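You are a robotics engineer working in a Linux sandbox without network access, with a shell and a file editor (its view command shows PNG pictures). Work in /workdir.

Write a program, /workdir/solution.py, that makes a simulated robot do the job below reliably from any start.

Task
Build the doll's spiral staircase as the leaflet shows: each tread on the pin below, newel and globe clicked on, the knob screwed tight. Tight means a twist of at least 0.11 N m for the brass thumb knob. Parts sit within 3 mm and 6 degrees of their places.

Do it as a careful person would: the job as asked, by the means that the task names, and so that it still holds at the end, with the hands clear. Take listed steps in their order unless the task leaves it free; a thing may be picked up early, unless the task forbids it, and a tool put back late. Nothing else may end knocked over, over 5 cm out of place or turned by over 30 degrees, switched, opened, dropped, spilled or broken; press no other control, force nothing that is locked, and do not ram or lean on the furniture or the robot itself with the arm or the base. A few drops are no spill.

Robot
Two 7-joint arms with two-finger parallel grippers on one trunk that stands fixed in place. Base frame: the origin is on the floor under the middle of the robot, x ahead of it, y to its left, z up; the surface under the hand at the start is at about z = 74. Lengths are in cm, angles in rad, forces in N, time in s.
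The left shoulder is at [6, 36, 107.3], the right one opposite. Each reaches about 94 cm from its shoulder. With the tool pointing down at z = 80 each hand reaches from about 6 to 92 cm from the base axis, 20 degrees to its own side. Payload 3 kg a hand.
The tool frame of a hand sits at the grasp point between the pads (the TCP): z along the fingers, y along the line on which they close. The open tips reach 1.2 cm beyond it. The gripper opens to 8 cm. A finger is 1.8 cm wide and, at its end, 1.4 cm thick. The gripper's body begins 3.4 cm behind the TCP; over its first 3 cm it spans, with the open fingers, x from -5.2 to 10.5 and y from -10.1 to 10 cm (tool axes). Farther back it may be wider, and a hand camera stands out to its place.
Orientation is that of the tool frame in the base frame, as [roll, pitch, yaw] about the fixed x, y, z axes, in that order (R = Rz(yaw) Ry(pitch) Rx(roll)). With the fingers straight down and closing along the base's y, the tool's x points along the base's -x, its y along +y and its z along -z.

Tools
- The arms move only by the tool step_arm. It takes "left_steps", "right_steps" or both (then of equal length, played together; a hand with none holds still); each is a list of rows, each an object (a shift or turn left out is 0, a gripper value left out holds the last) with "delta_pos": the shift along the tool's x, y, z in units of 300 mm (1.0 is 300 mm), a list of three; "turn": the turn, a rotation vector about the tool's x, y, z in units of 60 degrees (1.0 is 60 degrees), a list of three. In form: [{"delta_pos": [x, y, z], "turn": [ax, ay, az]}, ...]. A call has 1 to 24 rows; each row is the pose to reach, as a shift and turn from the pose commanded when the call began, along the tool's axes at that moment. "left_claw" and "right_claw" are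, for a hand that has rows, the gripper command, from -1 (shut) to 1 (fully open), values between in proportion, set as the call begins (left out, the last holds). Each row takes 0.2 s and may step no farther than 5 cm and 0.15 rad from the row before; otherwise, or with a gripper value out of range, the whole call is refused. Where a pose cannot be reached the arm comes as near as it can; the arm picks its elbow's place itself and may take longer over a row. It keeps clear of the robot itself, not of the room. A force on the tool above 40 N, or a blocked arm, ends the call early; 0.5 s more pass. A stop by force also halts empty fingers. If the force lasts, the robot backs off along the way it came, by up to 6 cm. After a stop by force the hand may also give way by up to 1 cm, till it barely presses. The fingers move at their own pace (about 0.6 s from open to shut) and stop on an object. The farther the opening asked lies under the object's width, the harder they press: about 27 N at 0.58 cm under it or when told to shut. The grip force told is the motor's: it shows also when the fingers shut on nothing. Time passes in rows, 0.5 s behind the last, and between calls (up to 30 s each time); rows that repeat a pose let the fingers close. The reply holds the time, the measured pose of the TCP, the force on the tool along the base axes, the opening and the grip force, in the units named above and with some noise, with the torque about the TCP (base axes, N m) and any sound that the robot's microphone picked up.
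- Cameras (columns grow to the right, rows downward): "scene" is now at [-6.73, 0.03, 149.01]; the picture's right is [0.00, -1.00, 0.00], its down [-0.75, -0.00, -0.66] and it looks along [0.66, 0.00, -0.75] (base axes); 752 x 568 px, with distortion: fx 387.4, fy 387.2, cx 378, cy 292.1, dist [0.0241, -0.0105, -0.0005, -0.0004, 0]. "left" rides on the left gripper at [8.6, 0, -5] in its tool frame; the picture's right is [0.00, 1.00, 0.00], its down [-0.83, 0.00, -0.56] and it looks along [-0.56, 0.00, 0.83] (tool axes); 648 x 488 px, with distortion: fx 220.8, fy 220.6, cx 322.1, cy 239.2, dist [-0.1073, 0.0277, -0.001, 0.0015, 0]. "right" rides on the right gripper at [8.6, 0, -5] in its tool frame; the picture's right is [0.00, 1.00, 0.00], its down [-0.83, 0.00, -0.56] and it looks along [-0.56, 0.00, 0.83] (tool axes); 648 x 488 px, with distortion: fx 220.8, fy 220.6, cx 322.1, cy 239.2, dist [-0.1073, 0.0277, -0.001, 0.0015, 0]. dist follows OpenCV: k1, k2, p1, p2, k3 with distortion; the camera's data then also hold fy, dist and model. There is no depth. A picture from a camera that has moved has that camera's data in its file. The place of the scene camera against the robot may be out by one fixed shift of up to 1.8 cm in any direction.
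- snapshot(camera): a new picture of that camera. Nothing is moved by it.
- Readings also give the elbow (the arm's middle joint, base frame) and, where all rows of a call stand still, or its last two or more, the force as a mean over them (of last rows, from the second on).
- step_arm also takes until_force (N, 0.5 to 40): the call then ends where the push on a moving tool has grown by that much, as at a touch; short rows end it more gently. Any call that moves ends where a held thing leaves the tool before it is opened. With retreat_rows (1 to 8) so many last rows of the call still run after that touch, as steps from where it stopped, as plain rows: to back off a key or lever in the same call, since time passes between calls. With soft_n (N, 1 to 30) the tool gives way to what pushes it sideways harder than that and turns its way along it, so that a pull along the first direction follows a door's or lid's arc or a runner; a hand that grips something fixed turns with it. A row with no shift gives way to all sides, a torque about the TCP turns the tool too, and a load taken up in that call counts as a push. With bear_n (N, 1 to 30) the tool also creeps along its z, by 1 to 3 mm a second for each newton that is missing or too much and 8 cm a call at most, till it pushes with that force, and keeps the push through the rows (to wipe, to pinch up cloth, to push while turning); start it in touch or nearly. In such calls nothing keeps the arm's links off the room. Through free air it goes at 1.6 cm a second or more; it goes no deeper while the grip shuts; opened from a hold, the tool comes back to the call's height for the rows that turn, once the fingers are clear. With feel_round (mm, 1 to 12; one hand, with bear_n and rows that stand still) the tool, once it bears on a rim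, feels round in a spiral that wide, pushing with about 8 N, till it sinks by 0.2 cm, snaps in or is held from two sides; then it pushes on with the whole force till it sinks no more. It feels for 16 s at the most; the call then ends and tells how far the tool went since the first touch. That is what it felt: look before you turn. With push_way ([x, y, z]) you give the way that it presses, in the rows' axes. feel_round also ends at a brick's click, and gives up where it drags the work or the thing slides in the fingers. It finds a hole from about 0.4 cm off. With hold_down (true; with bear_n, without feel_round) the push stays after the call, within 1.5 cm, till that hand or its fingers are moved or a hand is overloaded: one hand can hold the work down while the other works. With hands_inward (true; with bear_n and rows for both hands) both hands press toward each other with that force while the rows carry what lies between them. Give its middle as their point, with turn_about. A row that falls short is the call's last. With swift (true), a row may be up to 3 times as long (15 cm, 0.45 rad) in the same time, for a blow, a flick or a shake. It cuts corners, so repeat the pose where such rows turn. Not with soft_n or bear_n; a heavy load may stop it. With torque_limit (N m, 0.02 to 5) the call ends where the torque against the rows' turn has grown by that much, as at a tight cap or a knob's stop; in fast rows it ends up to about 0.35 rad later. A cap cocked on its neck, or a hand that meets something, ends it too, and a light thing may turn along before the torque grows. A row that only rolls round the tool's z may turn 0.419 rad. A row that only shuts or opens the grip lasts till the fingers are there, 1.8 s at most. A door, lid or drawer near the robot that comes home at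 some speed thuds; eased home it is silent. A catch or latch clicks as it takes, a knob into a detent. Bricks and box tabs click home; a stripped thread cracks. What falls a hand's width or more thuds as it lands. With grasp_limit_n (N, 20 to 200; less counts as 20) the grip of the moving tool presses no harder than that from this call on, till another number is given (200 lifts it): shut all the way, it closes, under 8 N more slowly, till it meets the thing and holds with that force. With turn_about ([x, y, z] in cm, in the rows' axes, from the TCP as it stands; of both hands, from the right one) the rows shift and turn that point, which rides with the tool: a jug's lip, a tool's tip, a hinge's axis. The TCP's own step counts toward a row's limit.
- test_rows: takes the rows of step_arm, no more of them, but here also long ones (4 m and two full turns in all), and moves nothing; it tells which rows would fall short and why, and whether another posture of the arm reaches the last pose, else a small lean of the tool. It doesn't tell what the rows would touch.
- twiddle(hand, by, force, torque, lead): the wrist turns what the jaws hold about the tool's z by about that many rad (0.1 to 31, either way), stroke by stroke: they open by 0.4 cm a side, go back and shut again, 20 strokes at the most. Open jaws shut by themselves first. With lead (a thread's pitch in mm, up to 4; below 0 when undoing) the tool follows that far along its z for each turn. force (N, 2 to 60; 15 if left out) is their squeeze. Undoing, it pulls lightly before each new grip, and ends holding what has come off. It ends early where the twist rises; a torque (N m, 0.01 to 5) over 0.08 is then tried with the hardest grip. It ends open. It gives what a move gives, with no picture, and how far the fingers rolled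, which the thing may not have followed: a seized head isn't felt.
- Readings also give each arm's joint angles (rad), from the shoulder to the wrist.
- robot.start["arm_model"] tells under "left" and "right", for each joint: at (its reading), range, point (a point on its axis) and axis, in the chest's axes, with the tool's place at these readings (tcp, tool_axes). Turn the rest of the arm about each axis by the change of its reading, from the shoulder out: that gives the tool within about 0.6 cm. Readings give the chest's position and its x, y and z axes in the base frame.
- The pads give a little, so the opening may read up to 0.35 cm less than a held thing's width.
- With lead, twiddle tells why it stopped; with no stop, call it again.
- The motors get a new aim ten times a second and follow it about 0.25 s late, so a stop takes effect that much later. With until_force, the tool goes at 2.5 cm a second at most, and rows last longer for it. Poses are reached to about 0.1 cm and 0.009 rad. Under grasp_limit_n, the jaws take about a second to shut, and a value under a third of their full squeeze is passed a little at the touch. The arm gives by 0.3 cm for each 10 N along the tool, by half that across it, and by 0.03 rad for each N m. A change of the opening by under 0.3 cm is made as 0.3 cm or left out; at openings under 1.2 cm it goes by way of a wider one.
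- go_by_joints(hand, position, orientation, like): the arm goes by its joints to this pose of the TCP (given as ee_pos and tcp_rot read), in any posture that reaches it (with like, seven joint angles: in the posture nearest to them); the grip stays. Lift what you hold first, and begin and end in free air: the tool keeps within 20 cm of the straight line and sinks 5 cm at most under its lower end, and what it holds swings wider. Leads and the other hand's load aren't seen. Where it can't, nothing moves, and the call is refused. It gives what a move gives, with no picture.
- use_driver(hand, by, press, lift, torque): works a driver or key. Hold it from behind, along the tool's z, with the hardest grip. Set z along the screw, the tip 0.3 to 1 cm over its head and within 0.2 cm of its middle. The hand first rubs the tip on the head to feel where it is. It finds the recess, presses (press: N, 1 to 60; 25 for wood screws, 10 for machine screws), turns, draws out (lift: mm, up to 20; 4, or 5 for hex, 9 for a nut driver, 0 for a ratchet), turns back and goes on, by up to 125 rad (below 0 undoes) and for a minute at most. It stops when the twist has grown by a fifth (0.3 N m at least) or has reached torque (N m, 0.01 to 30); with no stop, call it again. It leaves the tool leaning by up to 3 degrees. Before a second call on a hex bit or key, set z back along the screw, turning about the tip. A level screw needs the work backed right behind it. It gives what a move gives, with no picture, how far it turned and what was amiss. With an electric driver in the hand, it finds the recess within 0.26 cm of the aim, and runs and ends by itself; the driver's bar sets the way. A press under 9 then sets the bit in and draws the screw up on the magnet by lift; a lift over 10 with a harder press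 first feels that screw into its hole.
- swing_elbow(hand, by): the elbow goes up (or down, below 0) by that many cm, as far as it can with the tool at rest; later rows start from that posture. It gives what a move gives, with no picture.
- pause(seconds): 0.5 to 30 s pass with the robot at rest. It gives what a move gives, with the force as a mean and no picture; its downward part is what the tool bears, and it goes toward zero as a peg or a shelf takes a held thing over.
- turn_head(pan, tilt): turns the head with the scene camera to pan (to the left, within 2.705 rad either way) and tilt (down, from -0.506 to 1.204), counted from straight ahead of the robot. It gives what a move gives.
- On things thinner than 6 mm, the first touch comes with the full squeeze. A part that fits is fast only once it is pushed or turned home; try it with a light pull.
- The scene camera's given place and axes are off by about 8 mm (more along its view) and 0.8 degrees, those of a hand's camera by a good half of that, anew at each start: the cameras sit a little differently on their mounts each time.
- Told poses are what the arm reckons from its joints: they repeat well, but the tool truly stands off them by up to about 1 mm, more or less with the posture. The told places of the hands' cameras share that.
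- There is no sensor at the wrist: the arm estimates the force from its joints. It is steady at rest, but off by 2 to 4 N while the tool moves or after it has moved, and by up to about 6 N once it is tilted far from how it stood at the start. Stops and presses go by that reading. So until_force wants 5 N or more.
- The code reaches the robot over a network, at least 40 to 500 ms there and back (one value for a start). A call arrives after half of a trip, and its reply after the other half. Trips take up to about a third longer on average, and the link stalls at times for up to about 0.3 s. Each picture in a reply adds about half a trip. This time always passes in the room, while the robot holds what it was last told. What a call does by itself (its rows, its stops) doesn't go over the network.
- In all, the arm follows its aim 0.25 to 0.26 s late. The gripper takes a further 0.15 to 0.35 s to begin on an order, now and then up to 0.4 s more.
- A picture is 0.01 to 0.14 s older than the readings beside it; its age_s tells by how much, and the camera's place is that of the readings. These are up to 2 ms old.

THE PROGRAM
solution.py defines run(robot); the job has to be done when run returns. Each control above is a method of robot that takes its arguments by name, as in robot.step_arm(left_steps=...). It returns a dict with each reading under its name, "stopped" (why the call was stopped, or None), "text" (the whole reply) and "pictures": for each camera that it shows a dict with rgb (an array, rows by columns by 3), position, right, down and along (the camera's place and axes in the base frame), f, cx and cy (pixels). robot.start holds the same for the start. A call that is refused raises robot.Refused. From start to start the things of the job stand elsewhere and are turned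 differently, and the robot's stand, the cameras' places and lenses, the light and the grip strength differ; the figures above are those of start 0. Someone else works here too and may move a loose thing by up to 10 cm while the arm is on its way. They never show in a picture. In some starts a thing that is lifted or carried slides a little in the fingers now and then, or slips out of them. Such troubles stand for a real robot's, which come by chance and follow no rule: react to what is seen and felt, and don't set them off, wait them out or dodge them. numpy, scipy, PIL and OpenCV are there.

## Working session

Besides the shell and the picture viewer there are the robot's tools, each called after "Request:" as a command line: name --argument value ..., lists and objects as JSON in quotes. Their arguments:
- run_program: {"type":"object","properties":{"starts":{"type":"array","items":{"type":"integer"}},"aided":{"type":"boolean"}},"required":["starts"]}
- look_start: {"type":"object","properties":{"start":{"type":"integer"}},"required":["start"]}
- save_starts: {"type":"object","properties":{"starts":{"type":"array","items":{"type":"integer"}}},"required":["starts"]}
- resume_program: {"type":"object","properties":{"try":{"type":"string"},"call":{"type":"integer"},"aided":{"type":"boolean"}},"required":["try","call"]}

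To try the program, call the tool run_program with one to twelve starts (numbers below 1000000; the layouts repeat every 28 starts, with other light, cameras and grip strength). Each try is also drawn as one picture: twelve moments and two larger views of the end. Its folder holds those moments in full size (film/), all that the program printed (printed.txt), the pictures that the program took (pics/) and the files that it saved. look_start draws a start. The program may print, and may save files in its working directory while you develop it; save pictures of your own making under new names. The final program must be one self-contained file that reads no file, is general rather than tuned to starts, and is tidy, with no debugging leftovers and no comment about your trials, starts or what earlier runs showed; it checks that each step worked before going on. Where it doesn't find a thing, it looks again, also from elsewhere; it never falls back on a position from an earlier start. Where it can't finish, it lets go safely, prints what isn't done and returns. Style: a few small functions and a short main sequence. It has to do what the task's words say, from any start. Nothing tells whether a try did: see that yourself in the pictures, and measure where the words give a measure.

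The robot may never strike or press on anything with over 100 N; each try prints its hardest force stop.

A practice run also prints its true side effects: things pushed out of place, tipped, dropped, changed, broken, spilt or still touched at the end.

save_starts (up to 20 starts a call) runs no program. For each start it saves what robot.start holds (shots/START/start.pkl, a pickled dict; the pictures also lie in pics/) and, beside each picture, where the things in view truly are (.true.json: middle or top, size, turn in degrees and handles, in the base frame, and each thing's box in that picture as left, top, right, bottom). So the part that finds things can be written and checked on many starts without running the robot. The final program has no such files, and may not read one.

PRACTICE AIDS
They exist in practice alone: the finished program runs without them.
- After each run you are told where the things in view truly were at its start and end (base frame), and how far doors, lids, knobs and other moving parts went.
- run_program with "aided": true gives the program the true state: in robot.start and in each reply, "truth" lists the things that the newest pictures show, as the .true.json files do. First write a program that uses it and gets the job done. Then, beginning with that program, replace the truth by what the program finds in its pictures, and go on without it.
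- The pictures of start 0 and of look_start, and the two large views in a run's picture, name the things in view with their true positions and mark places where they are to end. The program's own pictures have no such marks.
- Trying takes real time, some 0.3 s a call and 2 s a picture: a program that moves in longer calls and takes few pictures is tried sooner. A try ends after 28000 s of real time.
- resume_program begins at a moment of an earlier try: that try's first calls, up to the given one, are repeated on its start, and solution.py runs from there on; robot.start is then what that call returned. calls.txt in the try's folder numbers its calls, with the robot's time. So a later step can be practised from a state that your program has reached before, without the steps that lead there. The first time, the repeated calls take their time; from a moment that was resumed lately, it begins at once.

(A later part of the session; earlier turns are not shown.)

```bash
cd /workdir; ls; ls runs | tail -30; wc -l src/* dev/*.py
```

```text
dev
pics
runs
shots
solution.py
src
start0
states
020_start0
021_start17
022_start0
023_start0
024_start0
025_start0
026_start0
027_start0
028_start31
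028_start33
028_start35
028_start38
029_start0
030_start17
031_start40
031_start42
031_start48
031_start51
031_start53
031_start58
031_start59
031_start63
032_start68
032_start70
032_start73
032_start76
032_start79
032_start81
032_start86
032_start87
    99 src/p1_geometry.py
    73 src/p2_view.py
   115 src/p3_floor.py
   120 src/p4_models.py
   134 src/p5_fit.py
   186 src/p6_arm.py
   239 src/p7_room.py
   249 src/p7s_search.py
   275 src/p8_plan.py
   350 src/p9_hands.py
    55 dev/base.py
     8 dev/build.py
    21 dev/cal0.py
    40 dev/cal1.py
    20 dev/cases.py
    11 dev/crop.py
    58 dev/data.py
    59 dev/devhooks.py
    20 dev/fallen.py
    29 dev/fp.py
    12 dev/jn.py
    88 dev/kin.py
    54 dev/main.py
    18 dev/meas.py
    12 dev/mont.py
    28 dev/notes.py
     6 dev/sol.py
  1709 dev/sol_028.py
  1766 dev/sol_031.py
    12 dev/st.py
     9 dev/t1.py
    35 dev/t9.py
    13 dev/treadpar.py
    42 dev/tune.py
    42 dev/x1.py
    32 dev/x2.py
    23 dev/x3.py
    33 dev/x_exp.py
    31 dev/x_survey.py
  6126 total
```

```bash
cd /workdir; cat src/p1_geometry.py src/p2_view.py src/p3_floor.py src/p4_models.py
```

```text
"""Builds the doll's spiral staircase in the order of its leaflet.

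Lengths are in cm. A pose is a 4 x 4 matrix in the robot's base frame. The
chequered floor calibrates the hand cameras; every part is then found by fitting
a model of its outline to pictures, on the table, in the hand and in its place.
"""
import contextlib
import copy
import itertools

import cv2
import numpy as np
from scipy.optimize import least_squares
from scipy.spatial import ConvexHull, cKDTree
from scipy.spatial.transform import Rotation

UP = np.array([0.0, 0.0, 1.0])
HANDS = ("left", "right")


class Trouble(Exception):
    """A step did not work out."""


# ---------------------------------------------------------------- geometry

def unit(v):
    v = np.asarray(v, float)
    return v / np.maximum(np.linalg.norm(v, axis=-1, keepdims=True), 1e-12)


def pose(at=(0, 0, 0), axes=np.eye(3)):
    matrix = np.eye(4)
    matrix[:3, :3], matrix[:3, 3] = axes, at
    return matrix


def turn(vector):
    return Rotation.from_rotvec(vector).as_matrix()


def turn_vector(axes):
    return Rotation.from_matrix(axes).as_rotvec()


def about(axis, degrees):
    """The pose that turns about the x, y or z axis."""
    return pose(axes=turn(np.radians(degrees) * np.eye(3)["xyz".index(axis)]))


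def shift(x=0.0, y=0.0, z=0.0):
    return pose((x, y, z))


def inverse(matrix):
    return pose(-matrix[:3, :3].T @ matrix[:3, 3], matrix[:3, :3].T)


def carry(matrix, points):
    return np.asarray(points, float) @ matrix[:3, :3].T + matrix[:3, 3]


def polar(radius, degrees, z=0.0):
    angle = np.radians(degrees)
    return np.stack(np.broadcast_arrays(radius * np.cos(angle), radius * np.sin(angle), z), -1)


def heading(matrix):
    return np.degrees(np.arctan2(matrix[1, 0], matrix[0, 0]))


def lean(matrix):
    return np.degrees(np.arccos(np.clip(matrix[2, 2], -1, 1)))


def wrap(degrees):
    return (degrees + 180) % 360 - 180


def apart(a, b):
    """Distance and angle (degrees) between two poses."""
    angle = np.linalg.norm(turn_vector(a[:3, :3].T @ b[:3, :3]))
    return np.linalg.norm(a[:3, 3] - b[:3, 3]), np.degrees(angle)


def moved(matrix, by):
    return pose(matrix[:3, 3] + by, matrix[:3, :3])


def turn_onto(old, new):
    """The least turn that takes one direction to another."""
    return Rotation.align_vectors([new], [old])[0].as_matrix()


def tool(at, facing, tilt=0.0):
    """A tool pointing down, its camera toward `facing` and raised by `tilt` degrees."""
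    return pose(at) @ about("z", facing) @ about("y", -tilt) @ about("x", 180)


# ---------------------------------------------------------------- pictures

CAMERA = np.array([8.6, 0, -5])


class View:
    """A picture, its camera and the pose of the hand that took it."""

    def __init__(self, picture, hand=None, tool_pose=None, opening=8.0):
        self.rgb = np.asarray(picture["rgb"], np.float32)
        self.hand, self.tool, self.opening = hand, tool_pose, opening
        self.focus = np.array([picture["f"], picture.get("fy", picture["f"])])
        self.centre = np.array([picture["cx"], picture["cy"]])
        self.dist = np.array(picture.get("dist", np.zeros(5)), float)
        u, _, vt = np.linalg.svd(np.c_[picture["right"], picture["down"], picture["along"]])
        self.told = self.camera = pose(carry(tool_pose, CAMERA) if hand else picture["position"], u @ vt)

    def correct(self, mount):
        """Applies the error of the camera's mount: a shift and a turn."""
        self.camera = self.told @ pose(mount[:3], turn(mount[3:]))
        return self

    def balance(self, cast):
        """Takes the camera's colour cast out of a lightly smoothed copy."""
        self.smooth = cv2.GaussianBlur(self.rgb / np.float32(cast), (0, 0), 0.6)
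        return self

    def from_tool(self, frame=np.eye(4)):
        """The same view in a frame that rides on its tool, where a held part stands still."""
        view = copy.copy(self)
        view.camera, view.tool = inverse(self.tool @ frame) @ self.camera, inverse(frame)
        return view

    @property
    def eye(self):
        return self.camera[:3, 3]

    def project(self, points):
        local = (np.asarray(points, float) - self.eye) @ self.camera[:3, :3]
        depth = np.maximum(local[..., 2], 0.3)
        x, y = np.clip(local[..., 0] / depth, -3, 3), np.clip(local[..., 1] / depth, -3, 3)
        k1, k2, p1, p2, k3 = self.dist
        r = x * x + y * y
        gain = 1 + r * (k1 + r * (k2 + r * k3))
        bent = (x * gain + 2 * p1 * x * y + p2 * (r + 2 * x * x),
                y * gain + 2 * p2 * x * y + p1 * (r + 2 * y * y))
        return np.stack(bent, -1) * self.focus + self.centre

    def rays(self, pixels):
        flat = ((np.asarray(pixels, float) - self.centre) / self.focus).reshape(-1, 1, 2)
        xy = cv2.undistortPointsIter(flat, np.eye(3), self.dist, None, None, (3, 30, 1e-9))
        return unit(np.c_[xy[:, 0], np.ones(len(xy))] @ self.camera[:3, :3].T)

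    def on_level(self, pixels, z):
        rays = self.rays(pixels)
        return self.eye + rays * (z - self.eye[2]) / np.minimum(rays[:, 2:], -1e-3)

    def inside(self, pixels, margin=0):
        size = np.array(self.rgb.shape[1::-1]) - 1
        return np.all((pixels >= margin) & (pixels <= size - margin), -1)


def sample(image, pixels):
    """Values of an image at a 2-d array of places; 0 outside it."""
    return cv2.remap(image, pixels.astype(np.float32), None, cv2.INTER_LINEAR)


def plan_view(view, image, frame, half, step):
    """An image laid flat on the x-y plane of a frame; rows run along its x."""
    x, y = np.meshgrid(*(np.arange(-h, h + step / 2, step) for h in half), indexing="ij")
    return sample(image, view.project(carry(frame, np.stack([x, y, 0 * x], -1))))


# ---------------------------------------------------------------- the chequered floor

SQUARE = np.array([2.3125, 2.5])
FLOOR_HEIGHT = 2.3


def chequer(points):
    """+1 on a light square, -1 on a dark one, 0 beside the floor."""
    cells = np.floor(points / SQUARE)
    return np.where(np.all((cells >= -4) & (cells < 4), -1), 1 - 2 * (cells.sum(-1) % 2), 0)


def spot_floor(view, table_z):
    """How well the chequers show in a picture (0 to 1), and their rough pose."""
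    step, half, reach = 0.4, np.array([48.0, 56.0]), 13.2
    middle = shift(65, 0, table_z + FLOOR_HEIGHT)
    light = np.log(plan_view(view, view.rgb.mean(2), middle, half, step) + 20)
    light = np.tanh(4 * (light - cv2.GaussianBlur(light, (0, 0), 2.5 / step)))
    line = np.arange(-reach, reach + step / 2, step)
    grid = np.stack(np.meshgrid(line, line, indexing="ij"), -1)
    best = (0.0, None)
    for yaw in range(-90, 90, 3):
        pattern = chequer(grid @ about("z", yaw)[:2, :2]).astype(np.float32)
        match = cv2.matchTemplate(light, pattern, cv2.TM_CCORR) / np.abs(pattern).sum()
        if match.max() > best[0]:
            at = np.array(np.unravel_index(match.argmax(), match.shape)) * step + reach - half
            best = (match.max(), middle @ shift(*at) @ about("z", yaw))
    return best


def chequer_corners(view, floor):
    """The corners seen near their expected places: on the floor, and in the picture."""
    step, half, size, slack = 0.05, 10.0, 12, 18
    flat = plan_view(view, view.rgb.mean(2), floor, (half, half), step)
    signs = np.sign(np.arange(-size, size + 1, dtype=np.float32))
    corners, seen = [], []
    for cell in itertools.product(range(-3, 4), repeat=2):
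        row, col = np.rint((cell * SQUARE + half) / step).astype(int)
        span = size + slack
        patch = flat[row - span:row + span + 1, col - span:col + span + 1]
        match = cv2.matchTemplate(patch, np.outer(signs, signs), cv2.TM_CCOEFF_NORMED)
        _, top, _, at = cv2.minMaxLoc(match * (-1) ** (sum(cell) % 2))
        if top > 0.82:
            guess = np.float32([[[col + at[0] - slack, row + at[1] - slack]]])
            exact = cv2.cornerSubPix(flat, guess, (8, 8), (-1, -1), (3, 30, 0.01))[0, 0]
            corners.append([*(cell * SQUARE), 0])
            seen.append([*(exact[::-1] * step - half), 0])
    return np.reshape(corners, (-1, 3)), view.project(carry(floor, np.reshape(seen, (-1, 3))))


def spot_pads(views):
    """Where the point between the open pads lies in the frame of that hand's camera."""
    views = [view.from_tool() for view in views]
    for view in views:
        view.opening = None
    at, _ = fit(views, PADS, np.eye(4), (0.5, FIXED), WIDE)
    return carry(inverse(views[0].camera), at[:3, 3])


def calibrate(views, table_z):
    """The pose of the floor's middle and each hand camera's mounting error."""
    spotted = [(view, *spot_floor(view, table_z)) for view in views]
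    rough = max(spotted, key=lambda entry: entry[1])[2]
    guesses = {view: floor if abs(heading(inverse(rough) @ floor)) < 90 else floor @ about("z", 180)
               for view, score, floor in spotted if score > 0.3 and apart(floor, rough)[0] < 2.2}

    def unpack(x):
        return rough @ pose(x[:3]) @ about("z", x[3]), dict(zip(HANDS, x[4:].reshape(2, 6)))

    def misfit(x):
        floor, mounts = unpack(x)
        errors = [(view.correct(mounts[view.hand]).project(carry(floor, corners)) - pixels).ravel()
                  for view, corners, pixels in seen]
        errors += [300 * (carry(view.correct(mounts[view.hand]).camera, at) - view.tool[:3, 3]) for view, at in pads]
        return np.concatenate(errors + [x[4:] / np.tile([0.5] * 3 + [0.01] * 3, 2)])

    x, pads = np.zeros(16), []
    for _ in range(3):
        seen = [(view, *chequer_corners(view, floor)) for view, floor in guesses.items()]
        seen = [entry for entry in seen if len(entry[1]) >= 12]
        if any(sum(entry[0].hand == hand for entry in seen) < 3 for hand in HANDS):
            raise Trouble("the chequered floor does not show well enough")
        x = least_squares(misfit, x, loss="soft_l1", f_scale=0.5, x_scale="jac").x
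        floor, mounts = unpack(x)
        guesses = {view.correct(mounts[view.hand]): floor for view in views}
        own = [[view for view in views if view.hand == hand] for hand in HANDS]
        pads = [(some[0], spot_pads(some)) for some in own]
    if np.median(np.abs(misfit(x))) > 0.8:
        raise Trouble("the pictures of the chequered floor disagree")
    return floor, mounts


def floor_near(views, floor):
    """The floor's pose as calibrated views show it near a guess; None if too few of its corners show."""
    seen = [(view, *chequer_corners(view, floor)) for view in views]
    seen = [(corners, view.on_level(pixels, floor[2, 3])) for view, corners, pixels in seen if len(corners) >= 6]
    if sum(len(corners) for corners, _ in seen) < 16:
        return None
    corners, spots = map(np.concatenate, zip(*seen))

    def slid(x):
        return floor @ shift(*x[:2]) @ about("z", x[2])

    return slid(least_squares(lambda x: (carry(slid(x), corners) - spots).ravel(), np.zeros(3),
                              loss="soft_l1", f_scale=0.05).x)


def colour_cast(views, floor):
    """The tint of the floor's dark squares, as a camera sees them."""
    middles = (np.array(list(np.ndindex(8, 8))) - 3.5) * SQUARE
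    dark = carry(floor, np.c_[middles, np.zeros(64)][chequer(middles) < 0])
    seen = np.concatenate([sample(view.rgb, view.project(dark)[None])[0][in_sight(view, dark)] for view in views])
    return np.median((seen + 1) / (seen[:, 1:2] + 1), 0)


# ---------------------------------------------------------------- the parts

# Mean and spread of log(red / green) and log(blue / green) under white light.
COLOURS = {"wood": ((0.28, -0.53), (0.09, 0.14)), "white": ((0.02, -0.09), (0.08, 0.10)),
           "mahogany": ((0.45, -0.22), (0.18, 0.22)), "clay": ((0.47, -0.36), (0.13, 0.16)),
           "leaf": ((-0.32, -0.50), (0.14, 0.22)), "brass": ((0.27, -1.15), (0.14, 0.40)),
           "yellow": ((0.17, -0.80), (0.09, 0.20)), "shade": ((0.10, -0.20), (0.35, 0.50)),
           "bore": ((0.35, -1.00), (0.40, 0.70))}
HOLES = ("shade", "bore")

RISE, STEP_TURN, HOLE_RADIUS, RAIL_RADIUS = 1.6, 30.0, 5.6, 6.94


def lathe(profile, colour, at=(0, 0, 0)):
    """A convex turned piece from its (radius, height) profile."""
    rings = [polar(radius, np.arange(0, 360, 12 if radius > 0.3 else 36), z) for radius, z in profile]
    return np.concatenate(rings) + at, colour


def ball(radius, z, colour):
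    angles = np.radians(np.linspace(-85, 85, 11))
    return lathe(zip(radius * np.cos(angles), z + radius * np.sin(angles)), colour)


def board(corners, colour="wood"):
    return np.array([(x, y, z) for x, y in corners for z in (0.0, 0.5)]), colour


def rail_height(degrees):
    return 5.75 + RISE * degrees / STEP_TURN


def railing(balusters, joints, height):
    """Balusters and the straight lengths of a handrail, by their angles about the hub."""
    pieces = [lathe([(0.17, 0.5), (0.17, height(a) - 0.15)], "white", polar(RAIL_RADIUS, a)) for a in balusters]
    for ends in zip(joints, joints[1:]):
        pieces.append((np.array([polar(RAIL_RADIUS + r, a, height(a) + z) for a in ends
                                 for r in (-0.15, 0.15) for z in (-0.17, 0.17)]), "mahogany"))
    return pieces


def hub_and_hole():
    return [lathe([(0.23, 0.5)], "shade", (HOLE_RADIUS, 0, 0)),
            lathe([(0.93, 0), (0.93, RISE)], "white"), lathe([(0.37, RISE)], "shade")]


def thinned(points, spacing):
    return points[np.unique(np.floor(points / spacing), axis=0, return_index=True)[1]]


def filled(corners):
    """Points all over a convex piece."""
    corners = thinned(corners, 0.25)
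    shares = np.linspace(0, 1, int(np.ptp(corners, axis=0).max() / 0.4) + 2)[:, None, None, None]
    return thinned(np.r_[corners, (shares * corners + (1 - shares) * corners[:, None]).reshape(-1, 3)], 0.55)


class Model:
    """A part as convex pieces, the lower first, with the origin in the middle of its foot."""

    def __init__(self, name, pieces):
        self.name, self.pieces = name, pieces
        self.points = np.concatenate([corners for corners, _ in pieces])
        self.cloud = np.concatenate([filled(corners) for corners, _ in pieces])
        self.middle = (self.points.min(0) + self.points.max(0)) / 2
        self.round = np.linalg.norm(self.middle[:2]) < 0.1
        # Points in the pieces that are thick and low enough to show from afar, by their colour.
        thick = [(filled(corners), colour) for corners, colour in pieces
                 if np.ptp(corners[:, :2], axis=0).min() > 0.95 and corners[:, 2].min() < 5.5]
        self.bulk = {colour: thinned(np.concatenate([points for points, own in thick if own == colour]), 0.7)
                     for _, colour in thick}


BOSS = polar(HOLE_RADIUS, STEP_TURN)
TREAD = Model("tread", [
    board([(0.88, -0.14), (4.9, -0.71), (6.3, -0.68), (6.32, 1.0), (5.75, 2.9), (5.12, 3.84), (0.74, 0.57)]),
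    board([(6.0, 0.96), (7.07, 1.08), (6.39, 3.27), (5.4, 2.6)]),
    *hub_and_hole(),
    lathe([(0.29, 0.5), (0.29, 1.35)], "white", BOSS), lathe([(0.29, 1.35), (0.44, RISE)], "white", BOSS),
    lathe([(0.16, RISE), (0.16, 2.3), (0.06, 2.45)], "brass", BOSS),
    *railing((11, 18, 25), (1.3, 15, 28.7), rail_height)])
LANDING = Model("landing", [
    board([(0.88, -0.14), (4.9, -0.71), (6.3, -0.68), (6.32, 1.0), (5.75, 2.9), (2.55, 6.03), (0.36, 0.86)]),
    board([(6.0, 0.96), (7.07, 1.08), (6.65, 2.6), (5.15, 4.95), (3.82, 6.04), (3.3, 5.0)]),
    *hub_and_hole(),
    *railing(range(11, 54, 7), (1.3, 15, 30, 45, 58.7), lambda a: rail_height(min(a, 30)))])
NEWEL = Model("newel", [
    lathe([(0.7, 0), (0.72, 1.25), (0.55, 1.65)], "white"),
    lathe([(0.49, 1.65), (0.61, 3.0), (0.61, 4.6), (0.42, 5.6)], "white"),
    lathe([(0.42, 5.6), (0.66, 5.9), (0.68, 6.3)], "white"),
    lathe([(0.22, 6.3), (0.22, 6.8), (0.13, 7.0)], "brass")])
GLOBE = Model("globe", [ball(0.9, 0.92, "yellow")])
TOPIARY = Model("topiary", [
    lathe([(0.97, 0), (1.19, 1.7), (1.17, 2.0)], "clay"), ball(1.18, 3.96, "leaf")])
COLLAR = Model("collar", [
    lathe([(0.86, 0), (0.88, 0.25), (0.64, 1.0)], "mahogany"),
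    lathe([(0.64, 1.0), (0.88, 1.85), (0.88, 2.0)], "mahogany"), lathe([(0.38, 2.0)], "shade")])
KNOB = Model("knob", [
    lathe([(0.33, 0)], "bore"),
    lathe([(0.4, 0), (1.2, 0.27), (1.2, 1.38), (0.87, 1.75), (0.3, 2.08)], "brass"),
    lathe([(0.26, 2.08), (0.13, 2.57)], "brass")])
SMALL = (GLOBE, COLLAR, KNOB)

# The base, in the frame of the floor's middle.
ROD_FOOT, NEWEL_FOOT, RING_FOOT = (0.8, 0, 0), (-7.72, 2.6, 0), (7.0, 7.8, 0)
ROD_LENGTH, PIN_LENGTH = 22.25, 0.9
ROD = Model("rod", [lathe([(0.35, 0), (0.35, ROD_LENGTH)], "brass")])
PIN = Model("pin", [lathe([(0.24, 0), (0.24, 0.77), (0.1, 0.92)], "brass")])
RING = Model("ring", [lathe([(1.48, 0), (1.48, 0.37)], "brass")])
# The dark pads of the fully open gripper, in the tool's frame.
PADS = Model("pads", [(np.array(list(itertools.product((-0.86, 0.86), sides, (-0.635, 0.855)))), "shade")
                      for sides in ((-4.91, -4.01), (4.01, 4.91))])


def rod_tip(length):
    """The top of the rod, as far as it is bare."""
    shank = lathe([(0.35, -length), (0.35, -0.95)], "brass")
    return Model("rod", [shank, lathe([(0.26, -0.95), (0.26, 0)], "brass")])
```

```bash
cd /workdir; cat src/p5_fit.py src/p6_arm.py
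```

```text
# ---------------------------------------------------------------- fitting a model to pictures

FIXED, WIDE, GOOD_FIT = 1e-4, (8, 6, 4, 3, 2, 2), 0.26


def likeness(rgb, colour):
    """How much white-balanced pixels look like a colour, from 0 to 1."""
    mean, spread = COLOURS[colour]
    logs = np.log(rgb + 3)
    red, blue = logs[..., 0] - logs[..., 1], logs[..., 2] - logs[..., 1]
    return np.exp(-0.5 * (((red - mean[0]) / spread[0]) ** 2 + ((blue - mean[1]) / spread[1]) ** 2))


def finger_boxes(opening):
    """Middle and half size, in the tool's frame, of each finger's tip and root."""
    return [box for side in (-1, 1) for box in (((0, side * (opening / 2 + 0.7), 0.1), (0.95, 0.7, 1.1)),
                                                ((0, side * (opening / 2 + 1.8), -2.3), (1.05, 1.2, 1.3)))]


def in_sight(view, points):
    """Which points lie in the picture and are not hidden by the hand that took it."""
    seen = view.inside(view.project(points), 4)
    to_tool = inverse(view.tool)
    eye = carry(to_tool, view.eye)
    slope = 1 / (carry(to_tool, points) - eye + 1e-9)
    fingers = [] if view.opening is None else finger_boxes(view.opening)
    for middle, half in fingers + [((0, 0, -13.4), (2.0, 30, 10))]:
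        faces = [(np.array(middle) + sign * (np.array(half) + 0.12) - eye) * slope for sign in (-1, 1)]
        enters, leaves = np.minimum(*faces).max(-1), np.maximum(*faces).min(-1)
        seen &= (enters > leaves) | (enters > 1) | (leaves < 0)
    return seen


def outline(view, model, at):
    """Points on the model's visible colour edges, their outward directions and their colours."""
    zoom, spacing = 3, 1.5
    pixels = [view.project(carry(at, corners)) for corners, _ in model.pieces]
    low = np.concatenate(pixels).min(0) - 3
    size = np.minimum(np.concatenate(pixels).max(0) + 3 - low, 500)
    canvas = np.zeros(np.ceil(size[::-1] * zoom).astype(int), np.uint8)
    points, normals, inks = [], [], []
    order = range(len(pixels)) if carry(inverse(at), view.eye)[2] > 0 else reversed(range(len(pixels)))
    for index in order:
        (corners, colour), flat = model.pieces[index], pixels[index]
        ink = list(COLOURS).index(colour) + 1
        hull = cv2.convexHull(np.float32(flat), returnPoints=False)[:, 0]
        cv2.fillConvexPoly(canvas, np.int32((flat[hull] - low) * zoom * 8), ink, shift=3)
        following = np.roll(hull, -1)
        sides = flat[following] - flat[hull]
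        ends = np.cumsum(np.linalg.norm(sides, axis=1))
        along = np.arange(0.5, min(ends[-1], 1500), spacing)
        side = np.searchsorted(ends, along)
        back = ((ends[side] - along) / np.linalg.norm(sides[side], axis=1))[:, None]
        points.append(corners[following[side]] * (1 - back) + corners[hull[side]] * back)
        normals.append(unit(sides[side] @ [[0, -1], [1, 0]]))
        inks.append(np.full(len(side), ink))
    points, normals, inks = (np.concatenate(a) for a in (points, normals, inks))
    spots = view.project(carry(at, points))

    def ink_at(offset):
        cols, rows = np.rint((spots + offset * normals - low) * zoom).astype(int).T
        return canvas[np.clip(rows, 0, len(canvas) - 1), np.clip(cols, 0, canvas.shape[1] - 1)]

    keep = (ink_at(-0.7) == inks) & (ink_at(0.7) != inks) & (ink_at(1.6) != inks)
    keep &= in_sight(view, carry(at, points))
    return points[keep], normals[keep], inks[keep] - 1


def edges(view, spots, normals, colours, reach):
    """How far out from each spot the edge of its colour lies, in pixels, and how clear it is."""
    offsets = np.arange(-reach - 3, reach + 3.1, 0.5)
    strips = sample(view.smooth, spots[:, None] + offsets[:, None] * normals[:, None])
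    tones = strips @ np.float32([[0.25, 0.7, 0.4], [0.25, 0, -0.8], [0.25, -0.7, 0.4]])
    change = np.gradient(tones, 0.5, axis=1)
    slope = np.linalg.norm(change, axis=2) / (0.5 * tones[..., 0] + 25)

    def out(values, pixels):
        return np.roll(values, -int(2 * pixels), 1)[:, 6:-6]

    middle, offsets = out(slope, 0), offsets[6:-6]
    score = (middle >= out(slope, -0.5)) * (middle > out(slope, 0.5)) * np.tanh(middle / 0.15)
    for index in np.unique(colours):
        name, rows = list(COLOURS)[index], colours == index
        fits, darker = likeness(strips[rows], name), out(change[rows, :, 0], 0) > 0
        # A bright background bleeds into a dark part and a glossy rim mirrors it: their colours are read farther in.
        within = np.maximum.reduce([out(fits, -1), out(fits, -1.5), out(fits, -3) * (darker | (name == "yellow"))])
        score[rows] *= (0.1 + 0.9 * within) * (darker if name in HOLES else 1 - 0.6 * out(fits, 1.5))
        score[rows] *= np.where(darker | (name != "mahogany"), 1, 0.5)
    best = (score * np.exp(-0.5 * (offsets / reach) ** 2)).argmax(1)
    rows = np.arange(len(spots))
    before, peak, after = (slope[rows, best + k] for k in (5, 6, 7))
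    fine = np.clip(0.25 * (after - before) / np.maximum(2 * peak - before - after, 1e-6), -0.25, 0.25)
    return offsets[best] + fine, score[rows, best]


def nudged(at, model, change):
    """A pose shifted and turned about the model's middle."""
    middle = carry(at, model.middle)
    axes = turn(change[3:]) @ at[:3, :3]
    return pose(middle + change[:3] - axes @ model.middle, axes)


def fit(views, model, guess, slack=(1.0, 0.3), reaches=(5, 4, 3, 2, 2), tally=np.mean):
    """The pose near a guess at which a model's outline suits the views, and how well (0 to 1).

    `slack` is how far the guess may be off, in cm and rad: one value each, or three.
    """
    stiffness = np.diag(np.concatenate([np.broadcast_to(s, 3) for s in slack]) ** -2.0)
    at, quality = guess, 0.0
    for reach in reaches:
        effects, gaps, weights = [], [], []
        for view in views:
            points, normals, colours = outline(view, model, at)
            if len(points) < 8:
                continue
            spots = view.project(carry(at, points))
            gap, weight = edges(view, spots, normals, colours, reach)
            shifted = [view.project(carry(nudged(at, model, 1e-3 * way), points)) for way in np.eye(6)]
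            effects.append(np.sum((shifted - spots) * normals, 2).T * 1e3)
            gaps.append(gap)
            weights.append(weight)
        if not gaps:
            return guess, 0.0
        effect, gap, weight = (np.concatenate(a) for a in (effects, gaps, weights))
        drift = np.r_[carry(at, model.middle) - carry(guess, model.middle), turn_vector(at[:3, :3] @ guess[:3, :3].T)]
        change = np.zeros(6)
        for tolerance in np.geomspace(0.7 * reach, 0.3 * reach, 5):
            trust = weight / (1 + ((gap - effect @ change) / tolerance) ** 2) ** 2 / reach
            change = np.linalg.solve(effect.T * trust @ effect + stiffness, effect.T * trust @ gap - stiffness @ drift)
        at = nudged(at, model, change)
        quality = tally(weight / (1 + (gap - effect @ change) ** 4))
    return at, quality


# ---------------------------------------------------------------- arms

EASY_POSTURE = np.array([0.0, 0.2, 0.0, 1.9, 0.0, 1.0, 0.0])
EMPTY = 0.15


def eased(length):
    """Shares of a move that is `length` full-speed rows long, with a soft start and stop."""
    count = int(np.ceil(1.6 * length)) + 1
    return (1 - np.cos(np.linspace(0, np.pi, count + 1)[1:])) / 2


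def line(start, goal, shares):
    spin = turn_vector(start[:3, :3].T @ goal[:3, :3])
    return [pose(start[:3, 3] + s * (goal[:3, 3] - start[:3, 3]), start[:3, :3] @ turn(s * spin))
            for s in shares]


def smooth_line(start, goal, pace=4.5):
    """The rows of a straight move, of at most `pace` cm each."""
    distance, angle = apart(start, goal)
    return line(start, goal, eased(max(distance / pace, angle / 8)))


def rows_from(start, path):
    steps = [inverse(start) @ goal for goal in path]
    return [{"delta_pos": (step[:3, 3] / 30).tolist(),
             "turn": (turn_vector(step[:3, :3]) / (np.pi / 3)).tolist()} for step in steps]


class Arm:
    """One arm: its readings, its kinematics, its moves and its camera."""

    def __init__(self, robot, hand):
        self.robot, self.hand = robot, hand
        self.mount, self.cast = np.zeros(6), np.ones(3)
        self.side = 1 if hand == "left" else -1
        # The part in the fingers, its pose in the tool's frame, and the opening that frees it.
        self.load, self.held, self.wide = None, None, 8.0
        self.heard = ""
        model = robot.start["arm_model"][hand]
        chest = pose(robot.start["chest position"], np.transpose(robot.start["chest axes"]))
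        self.rest, self.limits = np.array(model["at"]), np.array(model["range"])
        self.pivots = carry(chest, model["point"])
        self.hinges = unit(np.array(model["axis"]) @ chest[:3, :3].T)
        self.rest_tool = chest @ pose(model["tcp"], np.transpose(model["tool_axes"]))
        self.read(robot.start)

    def read(self, reply):
        angles = reply[self.hand + "_tcp_rot"]
        self.aim = self.pose = pose(reply[self.hand + "_ee_pos"], Rotation.from_euler("xyz", angles).as_matrix())
        self.joints = np.array(reply[self.hand + "_joint angles"])
        self.opening = reply[self.hand + "_grip_width"]
        self.heard += reply["text"].partition("heard:")[2]
        if "blocked" in (reply.get("stopped") or ""):
            raise Trouble(f"the {self.hand} arm has met something")
        if self.load and self.opening < EMPTY:
            name, self.load = self.load.model.name, None
            raise Trouble(f"the {name} has slipped out of the fingers")
        return reply

    def call(self, control, **arguments):
        try:
            return self.read(getattr(self.robot, control)(**arguments))
        except self.robot.Refused as refusal:
            raise Trouble(f"the {self.hand} arm refused a move ({refusal})") from refusal

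    def to_hold(self, target, height=0.0):
        """The tool's pose that puts the held part at, or some height over, a target."""
        return moved(target, height * UP) @ inverse(self.held)

    def height_over(self, target):
        return (self.pose @ self.held)[2, 3] - target[2, 3]

    def forward(self, joints):
        """Tool poses, and the places and axes of the joints, for rows of joint angles."""
        frame = np.tile(np.eye(4), (len(joints), 1, 1))
        pivots, hinges = [], []
        for pivot, hinge, angle in zip(self.pivots, self.hinges, (joints - self.rest).T):
            pivots.append(frame[:, :3, :3] @ pivot + frame[:, :3, 3])
            hinges.append(frame[:, :3, :3] @ hinge)
            step = np.tile(np.eye(4), (len(joints), 1, 1))
            step[:, :3, :3] = turn(angle[:, None] * hinge)
            step[:, :3, 3] = pivot - step[:, :3, :3] @ pivot
            frame = frame @ step
        return frame @ self.rest_tool, np.stack(pivots, 1), np.stack(hinges, 1)

    def postures(self, goals):
        """Elbow-up joint angles for tool poses."""
        goals = np.reshape(goals, (-1, 4, 4))
        joints = np.tile(EASY_POSTURE, (len(goals), 1))
        towards = goals[:, :3, 3] - 20 * goals[:, :3, 2] - self.pivots[0]
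        joints[:, 0] = joints[:, 2] = np.arctan2(towards[:, 1], towards[:, 0]) * self.hinges[0, 2] / 2
        for _ in range(25):
            tools, pivots, hinges = self.forward(joints)
            error = np.c_[goals[:, :3, 3] - tools[:, :3, 3], 30 * np.cross(tools[:, :3, 2], goals[:, :3, 2])]
            pointing = hinges - (hinges @ tools[:, :3, 2:3]) * tools[:, None, :3, 2]
            effect = np.concatenate([np.cross(hinges, tools[:, None, :3, 3] - pivots), 30 * pointing], 2)
            effect = effect[:, :6]
            push = np.linalg.solve(effect.transpose(0, 2, 1) @ effect + 4 * np.eye(6), error[..., None])
            step = (effect @ push)[..., 0]
            joints[:, :6] += step / np.maximum(1, 2 * np.abs(step).max(1, keepdims=True))
            joints = np.clip(joints, *self.limits.T)
            joints[:, 3] = np.maximum(joints[:, 3], 0.5)
        tools, pivots, hinges = self.forward(joints)
        roll = np.arctan2(np.sum(np.cross(tools[:, :3, 0], goals[:, :3, 0]) * hinges[:, 6], 1),
                          np.sum(tools[:, :3, 0] * goals[:, :3, 0], 1))
        middle = self.limits[6].mean()
        joints[:, 6] = middle + np.radians(wrap(np.degrees(roll - middle)))
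        return joints

    def track(self, joints, path):
        """The joint angles with which the arm follows a path from a posture: it always moves them least."""
        trail = []
        for goal in path:
            for _ in range(2):
                (at,), (pivots,), (hinges,) = self.forward(joints[None])
                effect = np.c_[np.cross(hinges, at[:3, 3] - pivots), 30 * hinges]
                error = np.r_[goal[:3, 3] - at[:3, 3], 30 * turn_vector(goal[:3, :3] @ at[:3, :3].T)]
                step = effect @ np.linalg.solve(effect.T @ effect + np.eye(6), error)
                joints = np.clip(joints + step, *self.limits.T)
            trail.append(joints)
        return np.array(trail)

    def limbs(self, joints, goals):
        """Points along the forearm and the wrist, and the reach to spare in cm, for postures that are meant for tool poses."""
        tools, pivots, hinges = self.forward(joints)
        miss = np.linalg.norm((goals - tools)[:, :3] * [20, 20, 20, 1], axis=(1, 2))
        stretch = np.linalg.norm(self.pivots[3] - self.pivots[0]) + np.linalg.norm(self.pivots[4] - self.pivots[3])
        spare = stretch - np.linalg.norm(pivots[:, 4] - pivots[:, 0], axis=1)
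        to_limit = np.minimum(joints - self.limits[:, 0], self.limits[:, 1] - joints).min(1)
        forearm = np.linspace(pivots[:, 3], pivots[:, 4], 9, axis=1)
        side_plate = forearm[:, 4:] - self.side * hinges[:, 5:6] * np.linspace(3, 7.5, 5)[:, None]
        wrist = pivots[:, 4:5] + 4.4 * self.side * np.cross(hinges[:, 5:6], hinges[:, 6:])
        return np.concatenate([forearm, side_plate, wrist], 1), np.minimum(spare, 15 * (to_limit - 0.1)) - miss

    def follow(self, path, opening=None, **options):
        """Runs through a path; the last reply tells if it was stopped."""
        if opening is not None:
            options[self.hand + "_claw"] = float(np.clip(opening / 4 - 1, -1, 1))
        for first in range(0, len(path), 23):
            chunk = path[max(first - 1, 0):first + 23]
            reply = self.call("step_arm", **{self.hand + "_steps": rows_from(self.aim, chunk)}, **options)
            distance, angle = apart(self.pose, chunk[-1])
            if reply["stopped"] or distance > 1.0 or angle > 5:
                break
            if distance < 0.15 and angle < 0.8:
                self.aim = line(chunk[-1], self.pose, [0.25])[0]
        return reply

    def check_arrival(self, reply, goal):
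        distance, angle = apart(self.pose, goal)
        if reply["stopped"] or distance > 0.5 or angle > 3:
            raise Trouble(f"the {self.hand} arm fell short on its way ({reply['stopped'] or 'out of reach'})")

    def run(self, *corners):
        """Moves straight from corner to corner, in free air."""
        legs = [leg for leg in zip((self.aim, *corners), corners) if max(apart(*leg)) > 0.2]
        if legs:
            path = [step for leg in legs for step in smooth_line(*leg)] + [corners[-1]]
            self.check_arrival(self.follow(path), corners[-1])

    def swing(self, goal, posture):
        """Goes by the joints to a pose and a posture, and tells if the robot agreed to that."""
        angles = Rotation.from_matrix(goal[:3, :3]).as_euler("xyz")
        try:
            reply = self.robot.go_by_joints(hand=self.hand, position=goal[:3, 3].tolist(),
                                            orientation=angles.tolist(), like=posture.tolist())
        except self.robot.Refused:
            return False
        self.check_arrival(self.read(reply), goal)
        return True

    def glide(self, goal, pace=4.5, **options):
        """Moves straight, by at most `pace` cm a row."""
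        return self.follow(smooth_line(self.aim, goal, pace) + [goal], **options)

    def grip(self, opening):
        return self.follow([self.aim], opening)

    def view(self):
        reply = self.robot.snapshot(camera=self.hand)
        view = View(reply["pictures"][self.hand], self.hand, self.pose, self.opening)
        return view.correct(self.mount).balance(self.cast)
```

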